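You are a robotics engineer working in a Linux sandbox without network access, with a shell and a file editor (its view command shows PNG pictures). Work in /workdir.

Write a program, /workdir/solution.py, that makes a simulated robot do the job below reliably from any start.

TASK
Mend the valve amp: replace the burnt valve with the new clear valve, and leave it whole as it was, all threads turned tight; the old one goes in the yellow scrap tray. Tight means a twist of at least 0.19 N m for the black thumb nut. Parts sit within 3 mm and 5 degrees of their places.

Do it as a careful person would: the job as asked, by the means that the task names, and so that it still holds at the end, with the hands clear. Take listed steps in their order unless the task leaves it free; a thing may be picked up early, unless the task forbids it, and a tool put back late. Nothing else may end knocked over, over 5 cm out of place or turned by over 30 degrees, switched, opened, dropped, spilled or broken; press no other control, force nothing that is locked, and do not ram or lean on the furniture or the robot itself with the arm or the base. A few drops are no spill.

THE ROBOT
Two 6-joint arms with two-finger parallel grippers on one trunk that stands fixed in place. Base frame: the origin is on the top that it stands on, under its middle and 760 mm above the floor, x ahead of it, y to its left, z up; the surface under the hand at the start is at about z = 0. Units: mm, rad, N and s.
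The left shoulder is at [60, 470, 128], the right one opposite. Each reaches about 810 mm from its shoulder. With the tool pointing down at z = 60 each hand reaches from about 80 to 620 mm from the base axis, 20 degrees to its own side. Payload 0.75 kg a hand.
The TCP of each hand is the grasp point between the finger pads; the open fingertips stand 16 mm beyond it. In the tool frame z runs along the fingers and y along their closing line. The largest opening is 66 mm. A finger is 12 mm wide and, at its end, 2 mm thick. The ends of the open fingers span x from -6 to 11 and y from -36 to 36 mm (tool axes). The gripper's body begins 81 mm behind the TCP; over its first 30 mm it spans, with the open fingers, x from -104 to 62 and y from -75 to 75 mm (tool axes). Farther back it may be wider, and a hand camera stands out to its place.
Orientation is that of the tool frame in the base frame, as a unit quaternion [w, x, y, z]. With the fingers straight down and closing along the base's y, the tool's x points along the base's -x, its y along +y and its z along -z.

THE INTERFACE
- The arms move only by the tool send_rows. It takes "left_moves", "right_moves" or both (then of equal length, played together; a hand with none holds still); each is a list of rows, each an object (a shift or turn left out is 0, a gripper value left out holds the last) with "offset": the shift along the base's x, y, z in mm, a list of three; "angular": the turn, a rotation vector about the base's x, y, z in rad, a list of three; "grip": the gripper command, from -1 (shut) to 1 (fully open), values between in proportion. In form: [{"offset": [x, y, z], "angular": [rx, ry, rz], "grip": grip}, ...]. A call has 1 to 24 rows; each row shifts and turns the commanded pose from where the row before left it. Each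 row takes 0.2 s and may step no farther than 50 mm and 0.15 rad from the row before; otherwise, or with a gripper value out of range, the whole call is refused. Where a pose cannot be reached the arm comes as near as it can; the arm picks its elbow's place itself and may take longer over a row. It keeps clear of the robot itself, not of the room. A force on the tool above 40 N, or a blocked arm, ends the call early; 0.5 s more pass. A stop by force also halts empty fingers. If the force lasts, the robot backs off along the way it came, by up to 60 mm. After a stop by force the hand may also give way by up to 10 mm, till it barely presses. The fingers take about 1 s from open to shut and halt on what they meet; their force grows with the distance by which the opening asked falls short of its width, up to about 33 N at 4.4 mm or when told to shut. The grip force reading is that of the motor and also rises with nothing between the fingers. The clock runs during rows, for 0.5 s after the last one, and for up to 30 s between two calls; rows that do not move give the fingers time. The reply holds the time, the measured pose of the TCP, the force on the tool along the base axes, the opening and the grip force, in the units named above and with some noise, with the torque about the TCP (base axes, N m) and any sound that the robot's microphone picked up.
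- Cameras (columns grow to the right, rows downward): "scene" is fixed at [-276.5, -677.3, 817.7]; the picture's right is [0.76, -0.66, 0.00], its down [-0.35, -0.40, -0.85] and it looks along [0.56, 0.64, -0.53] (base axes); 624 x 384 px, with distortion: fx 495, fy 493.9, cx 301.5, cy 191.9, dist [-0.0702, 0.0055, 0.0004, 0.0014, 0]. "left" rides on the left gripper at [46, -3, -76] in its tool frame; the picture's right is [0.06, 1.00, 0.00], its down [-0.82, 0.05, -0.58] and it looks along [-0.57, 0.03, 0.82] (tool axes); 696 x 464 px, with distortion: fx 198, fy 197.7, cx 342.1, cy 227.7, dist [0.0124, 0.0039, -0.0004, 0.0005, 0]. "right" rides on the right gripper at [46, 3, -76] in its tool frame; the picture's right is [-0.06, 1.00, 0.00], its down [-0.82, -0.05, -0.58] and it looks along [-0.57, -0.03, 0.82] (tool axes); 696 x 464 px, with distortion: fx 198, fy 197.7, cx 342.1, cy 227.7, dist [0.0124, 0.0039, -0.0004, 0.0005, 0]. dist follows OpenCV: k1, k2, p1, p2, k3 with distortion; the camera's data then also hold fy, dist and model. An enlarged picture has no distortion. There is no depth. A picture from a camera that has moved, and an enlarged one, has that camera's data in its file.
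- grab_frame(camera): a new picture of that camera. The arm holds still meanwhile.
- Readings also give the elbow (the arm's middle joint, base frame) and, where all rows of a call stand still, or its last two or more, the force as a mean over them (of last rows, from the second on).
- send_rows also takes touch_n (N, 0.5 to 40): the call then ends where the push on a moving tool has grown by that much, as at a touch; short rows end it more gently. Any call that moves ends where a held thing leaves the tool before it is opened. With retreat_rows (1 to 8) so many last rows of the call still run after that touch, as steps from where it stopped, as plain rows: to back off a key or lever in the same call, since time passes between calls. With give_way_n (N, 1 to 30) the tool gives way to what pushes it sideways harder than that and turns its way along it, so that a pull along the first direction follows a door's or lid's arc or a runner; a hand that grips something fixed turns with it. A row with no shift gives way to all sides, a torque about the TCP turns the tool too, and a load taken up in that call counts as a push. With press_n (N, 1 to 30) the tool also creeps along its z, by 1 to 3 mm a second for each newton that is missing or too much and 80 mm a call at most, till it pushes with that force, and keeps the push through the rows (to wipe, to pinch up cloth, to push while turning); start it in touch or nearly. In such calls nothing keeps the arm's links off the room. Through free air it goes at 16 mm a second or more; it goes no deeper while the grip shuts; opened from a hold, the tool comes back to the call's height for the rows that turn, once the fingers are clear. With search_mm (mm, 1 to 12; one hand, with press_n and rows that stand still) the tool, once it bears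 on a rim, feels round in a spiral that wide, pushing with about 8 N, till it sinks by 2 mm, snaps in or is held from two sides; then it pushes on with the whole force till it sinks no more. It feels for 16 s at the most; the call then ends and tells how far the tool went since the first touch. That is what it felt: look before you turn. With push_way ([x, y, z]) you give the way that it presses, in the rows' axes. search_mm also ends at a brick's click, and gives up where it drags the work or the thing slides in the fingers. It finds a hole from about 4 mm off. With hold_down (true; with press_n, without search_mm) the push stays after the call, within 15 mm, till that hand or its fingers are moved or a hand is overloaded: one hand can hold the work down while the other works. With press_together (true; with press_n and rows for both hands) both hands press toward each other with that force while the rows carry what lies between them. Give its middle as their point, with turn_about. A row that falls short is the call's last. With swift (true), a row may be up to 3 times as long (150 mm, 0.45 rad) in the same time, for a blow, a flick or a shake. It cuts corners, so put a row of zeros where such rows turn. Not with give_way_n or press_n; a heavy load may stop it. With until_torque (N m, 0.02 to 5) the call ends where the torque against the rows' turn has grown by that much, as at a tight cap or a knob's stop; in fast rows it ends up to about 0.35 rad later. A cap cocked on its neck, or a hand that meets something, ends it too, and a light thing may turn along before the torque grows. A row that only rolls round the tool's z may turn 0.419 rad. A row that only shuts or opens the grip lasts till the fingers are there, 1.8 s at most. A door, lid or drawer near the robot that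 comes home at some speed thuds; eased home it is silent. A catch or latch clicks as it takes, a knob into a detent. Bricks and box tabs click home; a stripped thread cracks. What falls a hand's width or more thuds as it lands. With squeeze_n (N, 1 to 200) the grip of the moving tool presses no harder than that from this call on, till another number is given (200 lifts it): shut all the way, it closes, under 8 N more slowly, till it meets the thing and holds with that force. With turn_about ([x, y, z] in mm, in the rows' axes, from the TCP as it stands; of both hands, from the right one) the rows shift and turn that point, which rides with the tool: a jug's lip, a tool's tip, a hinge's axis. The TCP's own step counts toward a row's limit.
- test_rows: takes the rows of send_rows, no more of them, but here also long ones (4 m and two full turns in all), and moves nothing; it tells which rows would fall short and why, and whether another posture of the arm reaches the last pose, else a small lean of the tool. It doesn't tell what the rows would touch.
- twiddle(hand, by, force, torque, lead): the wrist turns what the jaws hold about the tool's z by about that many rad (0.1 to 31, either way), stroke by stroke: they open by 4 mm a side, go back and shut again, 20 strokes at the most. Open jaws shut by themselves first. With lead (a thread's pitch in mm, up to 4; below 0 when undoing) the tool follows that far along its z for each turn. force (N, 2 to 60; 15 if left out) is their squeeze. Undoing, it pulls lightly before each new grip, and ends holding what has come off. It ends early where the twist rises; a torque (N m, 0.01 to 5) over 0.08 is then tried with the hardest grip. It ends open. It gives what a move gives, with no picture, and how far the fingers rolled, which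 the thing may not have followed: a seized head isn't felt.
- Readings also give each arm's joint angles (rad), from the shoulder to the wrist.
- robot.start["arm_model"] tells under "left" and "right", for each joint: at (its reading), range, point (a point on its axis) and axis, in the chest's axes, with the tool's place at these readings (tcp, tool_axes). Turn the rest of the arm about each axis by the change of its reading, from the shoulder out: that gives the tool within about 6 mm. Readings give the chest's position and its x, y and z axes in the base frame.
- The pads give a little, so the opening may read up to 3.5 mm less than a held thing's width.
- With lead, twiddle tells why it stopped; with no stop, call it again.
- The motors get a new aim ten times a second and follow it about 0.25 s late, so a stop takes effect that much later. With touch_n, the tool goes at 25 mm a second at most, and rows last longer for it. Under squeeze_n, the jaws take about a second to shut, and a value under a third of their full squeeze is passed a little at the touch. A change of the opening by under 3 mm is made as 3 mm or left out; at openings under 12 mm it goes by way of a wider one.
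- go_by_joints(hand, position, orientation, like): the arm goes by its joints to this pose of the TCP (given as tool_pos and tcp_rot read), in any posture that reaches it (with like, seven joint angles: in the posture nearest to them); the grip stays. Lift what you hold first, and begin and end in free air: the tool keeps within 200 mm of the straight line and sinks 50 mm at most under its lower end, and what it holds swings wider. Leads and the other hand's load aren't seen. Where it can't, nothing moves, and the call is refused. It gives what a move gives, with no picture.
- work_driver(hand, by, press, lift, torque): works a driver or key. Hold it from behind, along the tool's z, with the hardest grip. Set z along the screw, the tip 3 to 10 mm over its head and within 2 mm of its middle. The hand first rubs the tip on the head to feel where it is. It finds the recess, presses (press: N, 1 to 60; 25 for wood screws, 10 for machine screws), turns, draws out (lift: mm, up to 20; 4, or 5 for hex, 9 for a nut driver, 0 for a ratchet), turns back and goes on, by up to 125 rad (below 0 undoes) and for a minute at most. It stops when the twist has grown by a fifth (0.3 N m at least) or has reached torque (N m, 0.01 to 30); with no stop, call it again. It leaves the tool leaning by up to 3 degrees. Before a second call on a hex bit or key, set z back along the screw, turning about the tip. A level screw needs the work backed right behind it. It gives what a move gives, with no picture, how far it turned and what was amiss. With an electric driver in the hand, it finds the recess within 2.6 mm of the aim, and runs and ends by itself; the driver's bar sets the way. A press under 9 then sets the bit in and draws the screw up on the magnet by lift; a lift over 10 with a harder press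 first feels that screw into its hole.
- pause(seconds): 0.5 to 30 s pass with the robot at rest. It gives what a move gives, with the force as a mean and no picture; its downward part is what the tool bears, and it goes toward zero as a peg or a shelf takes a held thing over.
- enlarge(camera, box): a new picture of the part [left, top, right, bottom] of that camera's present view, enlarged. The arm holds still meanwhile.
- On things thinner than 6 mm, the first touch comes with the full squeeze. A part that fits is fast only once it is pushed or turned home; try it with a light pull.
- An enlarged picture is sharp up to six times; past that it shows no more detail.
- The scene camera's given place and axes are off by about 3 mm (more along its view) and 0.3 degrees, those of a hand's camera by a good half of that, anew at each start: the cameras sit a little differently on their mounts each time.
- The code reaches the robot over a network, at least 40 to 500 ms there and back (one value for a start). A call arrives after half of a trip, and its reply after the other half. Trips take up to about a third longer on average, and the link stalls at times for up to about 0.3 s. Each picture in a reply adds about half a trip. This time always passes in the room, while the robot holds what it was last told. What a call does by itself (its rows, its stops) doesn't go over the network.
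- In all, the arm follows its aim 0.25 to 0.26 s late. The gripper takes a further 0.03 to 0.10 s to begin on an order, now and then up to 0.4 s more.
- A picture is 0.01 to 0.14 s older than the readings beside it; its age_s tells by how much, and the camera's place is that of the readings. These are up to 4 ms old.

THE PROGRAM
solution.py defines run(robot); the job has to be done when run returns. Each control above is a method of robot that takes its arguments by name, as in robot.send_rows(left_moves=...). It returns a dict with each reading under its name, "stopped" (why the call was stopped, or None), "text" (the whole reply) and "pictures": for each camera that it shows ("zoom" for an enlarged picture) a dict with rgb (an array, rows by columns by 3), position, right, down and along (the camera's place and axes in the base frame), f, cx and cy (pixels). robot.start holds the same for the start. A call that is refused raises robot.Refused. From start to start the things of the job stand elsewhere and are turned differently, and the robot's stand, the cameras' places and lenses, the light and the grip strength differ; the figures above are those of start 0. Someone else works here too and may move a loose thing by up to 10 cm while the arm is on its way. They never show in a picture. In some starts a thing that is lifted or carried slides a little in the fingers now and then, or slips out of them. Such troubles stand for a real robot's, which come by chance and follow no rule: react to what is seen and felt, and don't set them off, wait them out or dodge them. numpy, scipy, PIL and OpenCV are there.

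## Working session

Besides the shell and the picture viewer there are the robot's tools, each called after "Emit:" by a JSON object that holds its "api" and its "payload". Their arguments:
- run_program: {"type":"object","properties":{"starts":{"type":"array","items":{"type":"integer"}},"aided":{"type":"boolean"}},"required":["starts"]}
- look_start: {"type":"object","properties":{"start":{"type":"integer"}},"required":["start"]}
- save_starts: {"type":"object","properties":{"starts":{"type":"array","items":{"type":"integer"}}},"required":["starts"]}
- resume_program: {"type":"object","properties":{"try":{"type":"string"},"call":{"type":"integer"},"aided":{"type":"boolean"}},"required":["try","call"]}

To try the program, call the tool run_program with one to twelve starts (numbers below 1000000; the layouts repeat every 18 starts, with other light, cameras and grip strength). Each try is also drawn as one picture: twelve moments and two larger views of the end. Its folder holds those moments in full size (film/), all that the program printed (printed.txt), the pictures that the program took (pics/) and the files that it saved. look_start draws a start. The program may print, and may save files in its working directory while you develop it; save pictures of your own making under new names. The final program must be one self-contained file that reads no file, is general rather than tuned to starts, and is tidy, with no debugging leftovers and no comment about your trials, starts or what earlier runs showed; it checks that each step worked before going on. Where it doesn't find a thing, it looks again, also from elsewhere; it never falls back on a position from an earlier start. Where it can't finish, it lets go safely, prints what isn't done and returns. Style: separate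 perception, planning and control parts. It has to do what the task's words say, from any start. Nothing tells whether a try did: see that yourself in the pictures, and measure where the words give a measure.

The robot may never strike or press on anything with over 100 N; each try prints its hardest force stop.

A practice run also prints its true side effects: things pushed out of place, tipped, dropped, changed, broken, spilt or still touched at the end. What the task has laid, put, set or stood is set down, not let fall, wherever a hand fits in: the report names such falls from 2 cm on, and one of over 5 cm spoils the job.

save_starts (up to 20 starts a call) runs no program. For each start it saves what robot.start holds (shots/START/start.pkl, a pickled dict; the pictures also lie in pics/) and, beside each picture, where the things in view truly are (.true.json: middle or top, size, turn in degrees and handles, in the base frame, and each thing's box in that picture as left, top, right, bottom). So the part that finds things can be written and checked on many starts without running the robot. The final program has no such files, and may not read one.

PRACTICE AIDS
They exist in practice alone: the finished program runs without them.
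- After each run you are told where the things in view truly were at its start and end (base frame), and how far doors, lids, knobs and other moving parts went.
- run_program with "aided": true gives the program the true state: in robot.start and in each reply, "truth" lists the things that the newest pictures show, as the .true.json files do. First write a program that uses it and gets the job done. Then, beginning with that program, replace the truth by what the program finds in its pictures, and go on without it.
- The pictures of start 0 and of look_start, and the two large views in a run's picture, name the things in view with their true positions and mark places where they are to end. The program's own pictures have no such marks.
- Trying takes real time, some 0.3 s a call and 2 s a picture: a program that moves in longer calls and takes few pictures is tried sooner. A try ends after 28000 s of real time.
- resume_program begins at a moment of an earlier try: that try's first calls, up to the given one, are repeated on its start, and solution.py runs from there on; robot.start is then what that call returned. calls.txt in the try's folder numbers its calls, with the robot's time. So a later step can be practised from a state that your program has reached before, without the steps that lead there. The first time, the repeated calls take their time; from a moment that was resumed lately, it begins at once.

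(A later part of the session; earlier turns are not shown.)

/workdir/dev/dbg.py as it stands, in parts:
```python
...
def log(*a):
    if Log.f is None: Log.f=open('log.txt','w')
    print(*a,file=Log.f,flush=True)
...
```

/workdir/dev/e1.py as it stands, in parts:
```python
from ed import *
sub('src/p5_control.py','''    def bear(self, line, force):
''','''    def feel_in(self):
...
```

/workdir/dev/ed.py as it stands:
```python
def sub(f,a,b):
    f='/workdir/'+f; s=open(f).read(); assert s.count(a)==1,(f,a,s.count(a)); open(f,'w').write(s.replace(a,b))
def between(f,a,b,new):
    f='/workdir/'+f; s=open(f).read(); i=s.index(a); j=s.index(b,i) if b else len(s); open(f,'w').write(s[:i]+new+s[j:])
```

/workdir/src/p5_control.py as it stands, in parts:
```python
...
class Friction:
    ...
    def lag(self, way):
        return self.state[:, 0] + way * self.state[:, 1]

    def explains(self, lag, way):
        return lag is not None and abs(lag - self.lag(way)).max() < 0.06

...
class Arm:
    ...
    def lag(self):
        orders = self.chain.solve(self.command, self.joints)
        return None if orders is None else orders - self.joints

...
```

```bash
cd /workdir && python - <<'E'
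import glob,re,numpy as np
L=[]
for f in sorted(glob.glob('runs/0[5-9]*/log.txt')):
    ls=open(f).read().split('\n')
    for i,l in enumerate(ls):
        if l.strip().startswith('lag ['):
            v=np.array(l.split('[')[1].split(']')[0].split(),float); L.append(v)
            if abs(v).max()>58: print(f[5:17],ls[i-1][:125],'|',v,'|',ls[i+1][:40] if 'TROUBLE' in ls[i+1] else '')
L=np.array(L); print(len(L)); print(np.percentile(L,[0.01,0.1,1,50,99,99.9,99.99],axis=0).round())
E
```

```text
050_start103 #206 2r [0.4 -0.5 5.8] 0.00 t 282.4 p [239.0 116.9 127.3] J6 0.023 F [-1.0 1.3 -16.3] T [0.14 0.08 -0.08] op 27.4 32.7   | [  0. -60. -34.  -4.  -8.   9.] | 
057_start108 #433 15r [-135.9 196.4 -282.8] -1.00 t 572.4 p [106.5 351.5 81.3] J6 0.091 F [-1.1 -1.0 1.6] T [0.05 0.02 0.02] op 65.8 0.1   | [  -5.   62.   62.    0. -126.   -1.] | 
057_start108 #434 1r [0.0 0.0 0.0] 0.00 g40 t 574.0 p [107.1 351.7 80.2] J6 0.091 F [1.2 -2.0 0.9] T [0.02 0.02 -0.01] op 39.7 0.0   | [  -3.   58.   60.    2. -121.   -1.] | 
057_start108 #437 6r [-1.0 8.2 -40.4] 0.03 t 575.2 p [107.0 351.6 78.8] J6 0.091 F [0.6 -0.6 2.0] T [0.04 0.04 -0.01] op 39.7 0.1  {'left  | [ -20.  168.  164.    6. -329.    3.] | 
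057_start108 #438 10r [-2.9 9.8 -31.8] 0.01 t 576.8 p [107.5 351.3 77.0] J6 0.091 F [1.3 -0.3 2.4] T [0.06 0.03 -0.03] op 39.7 0.0  {'left | [ -23.  290.  245.    8. -529.    7.] | 
057_start108 #440 2r [-1.7 5.6 -15.4] 0.01 t 577.8 p [107.5 351.3 77.0] J6 0.091 F [-0.2 -0.3 1.8] T [0.05 0.05 -0.04] op 39.7 0.1  {'left | [ -24.  358.  296.   11. -666.    8.] | 
057_start108 #441 2r [-0.8 4.1 -10.5] 0.01 t 578.5 p [107.5 351.3 77.0] J6 0.091 F [1.3 1.1 1.7] T [0.07 0.03 -0.04] op 39.7 0.0  {'left h | [ -25.  412.  336.   13. -785.    9.] | 
057_start108 #442 2r [-0.1 2.8 -7.7] 0.01 t 579.3 p [107.5 351.3 77.0] J6 0.091 F [1.4 -0.1 1.1] T [0.06 0.06 -0.04] op 39.7 0.0  {'left h | [ -26.  459.  371.   15. -896.   11.] | 
057_start108 #443 2r [-6.0 10.0 -23.4] -0.01 t 580.1 p [107.5 351.3 77.0] J6 0.091 F [0.3 -0.5 2.3] T [0.03 0.06 -0.04] op 39.7 0.1  {'lef | [ -16.  783.  258.    9. -869.   22.] | 
057_start108 #444 2r [-4.3 10.0 -10.9] 0.01 t 580.9 p [107.5 351.3 77.0] J6 0.091 F [1.0 -0.5 1.2] T [0.07 0.05 -0.06] op 39.7 0.0  {'left | [ -16.  891.  258.    9. -926.   28.] | 
057_start108 #445 2r [-4.5 10.5 -10.0] 0.00 t 581.6 p [107.5 351.3 77.0] J6 0.091 F [1.1 0.3 1.7] T [0.05 0.07 -0.02] op 39.7 0.1  {'left  | [ -16.  994.  258.    9. -983.   33.] | 
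057_start108 #446 2r [-4.8 11.1 -9.1] 0.00 t 582.4 p [107.5 351.3 77.0] J6 0.091 F [0.5 0.3 2.9] T [0.03 0.04 -0.04] op 39.7 0.0  {'left h | [  -16.  1096.   258.     9. -1040.    38.] | 
057_start108 #447 2r [-5.2 11.8 -8.3] 0.00 t 583.2 p [107.5 351.3 77.0] J6 0.091 F [-0.3 0.0 2.2] T [0.05 0.02 -0.03] op 39.7 0.1  {'left  | [  -16.  1196.   258.     9. -1097.    43.] | 
057_start108 #448 1r [0.0 0.0 0.0] 0.00 g0 squeeze_n=22 t 585.1 p [107.5 351.4 76.5] J6 0.091 F [2.0 -2.1 1.3] T [0.03 0.05 0.01] op 0.0 1 | [  -12.  1193.   258.     7. -1096.    48.] | !! TROUBLE Trouble the fingers did not s
057_start108 #449 1r [0.0 0.0 0.0] 0.00 g16 t 586.1 p [107.6 351.6 76.4] J6 0.091 F [-0.4 -0.8 1.2] T [-0.02 -0.05 0.01] op 15.9 0.1   | [  -14.  1189.   260.     9. -1098.    46.] | 
057_start108 #450 13r [0.0 0.0 127.7] 0.00 t 589.2 p [107.3 353.1 197.4] J6 0.110 F [-0.8 0.7 -3.2] T [-0.05 -0.01 -0.03] op 15.9 0.1   | [  -9.  244.  590.  -37. -495.   76.] | 
069_start224 #199 16r [5.2 -30.8 -71.5] -0.76 t 305.9 p [304.3 -94.9 135.1] J6 -0.885 F [-4.8 9.2 -2.8] T [-0.05 -0.04 -0.02] op 27.3 32.7 | [  5.   9. -61.  -2.  25.   9.] | 
085_start118 #411 5r [13.1 -33.7 105.2] 0.00 t 642.7 p [318.0 -93.7 149.0] J6 -0.031 F [-4.2 9.4 -1.8] T [0.04 0.00 0.06] op 45.9 0.1   | [  5.  16. -71.   3.  26.   0.] | 
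085_start119 #190 2r [0.6 -0.9 4.8] 0.00 t 318.1 p [240.4 113.6 128.3] J6 0.108 F [-0.8 0.7 -15.4] T [0.19 0.13 0.03] op 27.3 32.8   | [  2. -59. -32.   2. -11.   1.] | 
085_start120 #270 5r [-7.9 -37.5 107.8] 0.03 t 379.2 p [308.0 -96.3 142.9] J6 -0.567 F [-3.9 8.7 -1.7] T [-0.04 0.01 -0.05] op 45.8 0.1   | [  2.  14. -63.   2.  25.   7.] | 
085_start121 #240 14r [4.8 -31.2 -66.7] -0.51 t 388.2 p [309.4 -98.3 126.0] J6 -0.592 F [4.2 -7.4 0.7] T [0.06 0.08 0.01] op 27.4 32.9   | [  5. -59.  51.   5. -34. -12.] | 
085_start121 #304 7r [-72.3 -141.5 -4.9] 0.00 t 520.7 p [248.1 21.2 287.2] J6 1.145 F [-2.6 8.1 -4.0] T [-0.08 0.01 -0.07] op 66.0 0.0   | [ -0.  16. -59.  -5.  22.   1.] | 
086_start118 #340 13r [-27.7 -0.1 -142.0] -0.30 t 495.9 p [144.9 22.3 105.4] J6 -1.524 F [0.9 -1.6 2.8] T [0.04 0.26 -0.08] op 66.0 0.1  { | [  3.  30.  49. -19. -76.  44.] | !! TROUBLE Trouble the hand was held up 
086_start118 #341 10r [0.0 0.0 98.3] 0.00 t 498.6 p [144.7 24.1 185.9] J6 -1.635 F [0.5 0.6 -3.3] T [-0.05 -0.05 0.02] op 66.0 0.0   | [  1. -20.  60.  -4. -80.  29.] | 
086_start118 #350 15r [-110.0 -132.8 -259.4] -0.56 t 513.1 p [145.3 22.7 110.1] J6 -1.531 F [1.2 -1.2 1.4] T [0.06 0.02 -0.03] op 66.0 0.0 | [   7.   31.   79.  -24. -108.   61.] | !! TROUBLE Trouble the hand was held up 
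086_start118 #351 10r [0.0 0.0 93.7] 0.00 t 515.8 p [145.1 25.6 188.0] J6 -1.642 F [1.0 0.8 -2.3] T [-0.08 -0.04 0.02] op 66.0 0.1   | [   4.  -20.   95.   -4. -113.   45.] | 
086_start118 #360 15r [-104.9 -130.6 -258.2] -0.56 t 530.5 p [145.9 27.0 98.9] J6 -1.515 F [0.9 -0.3 3.6] T [-0.01 0.29 -0.12] op 66.0 0.0 | [ -1.  31.  40. -16. -71.  33.] | !! TROUBLE Trouble the hand was held up 
086_start118 #361 11r [0.0 0.0 105.0] 0.00 t 533.3 p [146.2 27.7 186.0] J6 -1.644 F [-0.2 0.2 -1.5] T [-0.10 -0.03 0.08] op 66.0 0.0   | [ -2. -21.  53.   0. -73.  24.] | 
086_start118 #370 15r [-111.6 -135.5 -257.4] -0.57 t 547.8 p [142.8 23.8 115.8] J6 -1.529 F [-0.2 -1.6 1.7] T [0.08 0.02 -0.03] op 66.0 0. | [  -0.   44.   74.  -24. -117.   55.] | !! TROUBLE Trouble the hand was held up 
086_start118 #371 9r [0.0 0.0 88.0] 0.00 t 550.3 p [142.9 24.3 188.1] J6 -1.637 F [-0.4 0.2 -2.5] T [-0.04 -0.04 0.05] op 66.0 0.0   | [  -2.  -14.  103.   -5. -123.   47.] | 
086_start118 #380 15r [-108.0 -129.1 -259.5] -0.56 t 565.0 p [147.0 25.7 97.9] J6 -1.520 F [1.3 0.0 3.7] T [-0.02 0.37 -0.09] op 66.0 0.0  | [  6.  24.  51. -15. -72.  47.] | !! TROUBLE Trouble the hand was held up 
086_start118 #381 11r [0.0 0.0 106.0] 0.00 t 567.9 p [146.1 27.3 185.7] J6 -1.642 F [0.0 -0.2 -3.4] T [-0.06 -0.05 0.06] op 66.0 0.1   | [  2. -29.  64.  -0. -78.  27.] | 
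087_start118 #379 19r [-56.4 7.4 3.9] 0.00 t 556.1 p [126.5 32.2 25.8] J6 0.654 F [14.7 -4.5 -0.9] T [0.05 -0.01 -0.10] op 0.0 23.7   | [ 80. -31.   8.  37.  -1.  -3.] | 
087_start118 #574 7r [0.0 0.0 0.0] 1.97 t 949.4 p [-25.2 91.2 207.4] J6 0.340 F [-1.7 -1.1 -0.6] T [0.06 -0.03 0.00] op 66.0 0.0  {'left h | [ -3. -20. -17.  -4.   2. 645.] | 
087_start118 #575 22r [279.9 67.4 116.0] 1.22 t 951.8 p [12.9 99.5 223.9] J6 -0.197 F [0.3 0.9 -2.9] T [-0.03 -0.02 -0.07] op 66.0 0.0  {' | [-966.   56. -564.  548.  406. 1191.] | 
087_start118 #579 3r [0.0 0.0 0.0] 1.00 t 955.5 p [12.3 99.6 221.8] J6 -0.195 F [0.1 -0.8 -1.0] T [0.00 -0.05 -0.04] op 66.0 0.0  {'left h | [-5.000e+00 -1.400e+01 -1.200e+01  0.000e+00 -1.000e+00  1.186e+03] | 
087_start118 #581 5r [50.4 12.5 22.2] 0.44 t 962.8 p [254.5 158.0 328.6] J6 -0.188 F [-4.1 4.2 -4.1] T [-0.03 -0.04 -0.03] op 66.0 0.0   | [-2.000e+00 -1.000e+00 -2.700e+01  2.000e+00  3.000e+00  1.183e+03] | 
12587
[[-3.700e+01 -5.900e+01 -6.900e+01 -2.400e+01 -1.097e+03 -2.800e+01]
 [-1.900e+01 -5.500e+01 -5.400e+01 -1.300e+01 -2.100e+02 -2.500e+01]
 [-9.000e+00 -4.200e+01 -3.300e+01 -7.000e+00 -1.400e+01 -1.900e+01]
 [ 0.000e+00 -1.200e+01 -1.000e+01  1.000e+00  0.000e+00  0.000e+00]
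 [ 1.000e+01  1.500e+01  1.400e+01  8.000e+00  1.200e+01  1.800e+01]
 [ 1.600e+01  1.060e+02  1.280e+02  1.200e+01  2.000e+01  4.300e+01]
 [ 3.600e+01  1.192e+03  3.620e+02  3.500e+01  2.600e+01  1.185e+03]]
```

```bash
cd /workdir && grep -n "T steel" runs/092_start257/log.txt | cut -c1-100 | head -12; grep -B8 -A22 "TROUBLE" runs/092_start257/log.txt | grep -v "lag\|settled" | cut -c1-180
```

```text
405:   T steel valve guard [240.0, 151.0, 182.0] -90.0 1
415:   T steel valve guard [265.0, 336.0, 55.0] 0.0 1
629:   T steel valve guard [257.0, 306.0, 18.0] 0.0 0
689:   T steel valve guard [265.0, 318.0, 18.0] -21.0 0
716:   T steel valve guard [264.0, 320.0, 42.0] -20.0 0
722:   T steel valve guard [263.0, 339.0, 51.0] -1.0 1
757:   T steel valve guard [269.0, 340.0, 43.0] 0.0 1
767:   T steel valve guard [241.0, 150.0, 183.0] -90.0 1
771:   T steel valve guard [241.0, 151.0, 165.0] -90.0 0
784:   T steel valve guard [240.0, 149.0, 146.0] -90.0 0
#243 20r [28.0 223.5 -137.8] 1.34 t 352.0 p [263.1 331.5 67.7] J6 0.527 F [0.6 -0.4 1.9] T [0.01 0.04 0.00] op 46.3 0.0  
#244 1r [0.0 0.0 0.0] 0.00 g66 t 353.2 p [262.9 331.8 65.9] J6 0.525 F [1.3 -0.4 1.9] T [0.05 0.02 -0.03] op 66.0 0.1  
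#245 look board:44/0.80 amp:43/0.93 guard:285/0.02 nut0:50/0.98 nut1:14/0.86 | hand [0.5 185.3 53.3 -0.2 -0.2 0.2] corr [0.4 -0.6 0.2 -0.0 -0.2 0.1]
   not shown guard 285/0.02
#246 look board:44/0.80 amp:43/0.91 guard:228/0.03 nut0:50/0.92 nut1:13/0.92 | hand [0.5 185.3 53.3 -0.2 -0.2 0.2] corr [0.0 -0.0 0.0 0.0 -0.0 -0.0]
   not shown guard 228/0.03
!! TROUBLE Trouble the guard is not where it should be
- retreat
#247 15r [0.0 0.0 140.5] 0.00 t 357.9 p [260.8 333.3 199.6] J6 0.557 F [-0.2 0.0 -3.2] T [-0.03 0.01 -0.05] op 66.0 0.0  
#248 go_by_joints t 358.7 p [260.5 333.3 199.3] J6 0.557 F [-0.3 0.6 1.6] T [-0.01 0.02 0.01] op 66.0 0.0  
- survey
#249 1r [0.0 0.0 0.0] 0.00 g66 t 359.5 p [260.3 333.5 198.7] J6 0.557 F [0.8 -0.4 2.1] T [0.01 0.02 -0.05] op 66.0 0.1  
- travel
#250 10r [-18.0 -186.0 138.2] -0.05 t 362.4 p [243.6 148.6 329.8] J6 0.997 F [-2.5 3.3 -4.3] T [-0.01 -0.01 -0.06] op 66.0 0.1  
   calibrate [44.35 -3.81 -76.82 -28.27 -26.55 83.56]
   discover True [270.5 157.8 11.3 -0.1 0.3 1.6] [0.1 -0.1 -0.0 0.0 0.0 0.0] [-0.6 0.5 -0.2 -3.1 1.1 2.6]
== STEP 8 put the guard back call 251
- spot
#252 look board:76/0.95 amp:159/0.79 nut0:32/0.84 nut1:33/0.85 v1:24/0.33 new:22/0.82 | hand [-17.5 -1.0 315.2 0.2 -0.3 -0.1] corr [-0.2 -0.1 -0.1 0.0 0.0 -0.0]
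   not shown guard 320/0.12
   patches guard ['[242 313 25]', '[125 450 14]', '[358 180 152]', '[250 10 25]']
   confirm True [240.8 313.9 23.1 -2.7 2.2 91.0] mid [240.8 313.9 23.1]
   T steel valve guard [257.0, 306.0, 18.0] 0.0 0
#255 look board:89/1.00 amp:306/0.85 guard:214/0.99 nut0:36/0.94 nut1:36/0.94 v1:54/0.69 new:54/0.67 | hand [-17.9 -1.2 314.6 0.1 -0.3 -0.1] corr [-0.2 -0.0 -0.0 0.0 -0.0 -0.1]
- shove
- reach
```

```bash
cd /workdir/dev && python - <<'E'
from ed import *
sub('src/p5_control.py','abs(lag - self.lag(way)).max() < 0.06','abs(lag - self.lag(way)).max() < 0.08')
E
cd .. && sed -n '/def insert/,/def let_go/p' src/p6_job.py && cat src/p*.py > solution.py && python dev/lint.py && wc -l solution.py
```

```text
    def insert(self, seat, depth, proof=lambda: True):
        """Slides the held part down to a seat on the amp, which it enters this far above it.

        A nut that lands on its stud's rim is felt in. It all begins again a little to the side
        as long as the part isn't seen at the seat, or fails the proof.
        """
        arm, bench, body = self.arm, self.bench, self.bench.held

        def aim(height, nudge=(0, 0)):
            return self.planner.carrying(body, bench.amp, shift(*nudge, height) @ seat)

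        self.travel(aim(depth + 25))
        self.look(body)
        for nudge in self.NUDGES:
            arm.glide(aim(depth + 6, nudge), 6)
            self.look(body)
            tip = apply(bench.pose(body, bench.hand), (0, 0, -HOLDS[body.kind].depth))
            arm.settle(aim(depth, nudge), 0.35, tip, above=4)
            arm.sink(bench.offset(body, seat)[1] - depth + 5)
            entered = bench.offset(body, seat)[1] < depth - 2
            if entered and depth > 5:
                arm.glide(aim(-2), 1.5, free=False)
            elif body.kind == "nut":
                arm.feel_in()
            self.look()
            beside, height, turn = bench.offset(body, seat)
            if beside < 3 and height < depth / 2 and turn < 3 * DEG and proof():
                return
            if body.kind == "nut":
                self.retreat()
            else:
                arm.glide(raised(arm.pose, depth + 12 - height), 3, free=False)
        raise Trouble(f"the {body.name} does not go into its place")

    def let_go(self):
2287 lines; long: []
2287 solution.py
```

```bash
cd /workdir && mkdir -p bak/src_v12 && cp src/*.py bak/src_v12/ && cat src/p*.py | cmp - solution.py && echo same
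```

```text
same
```

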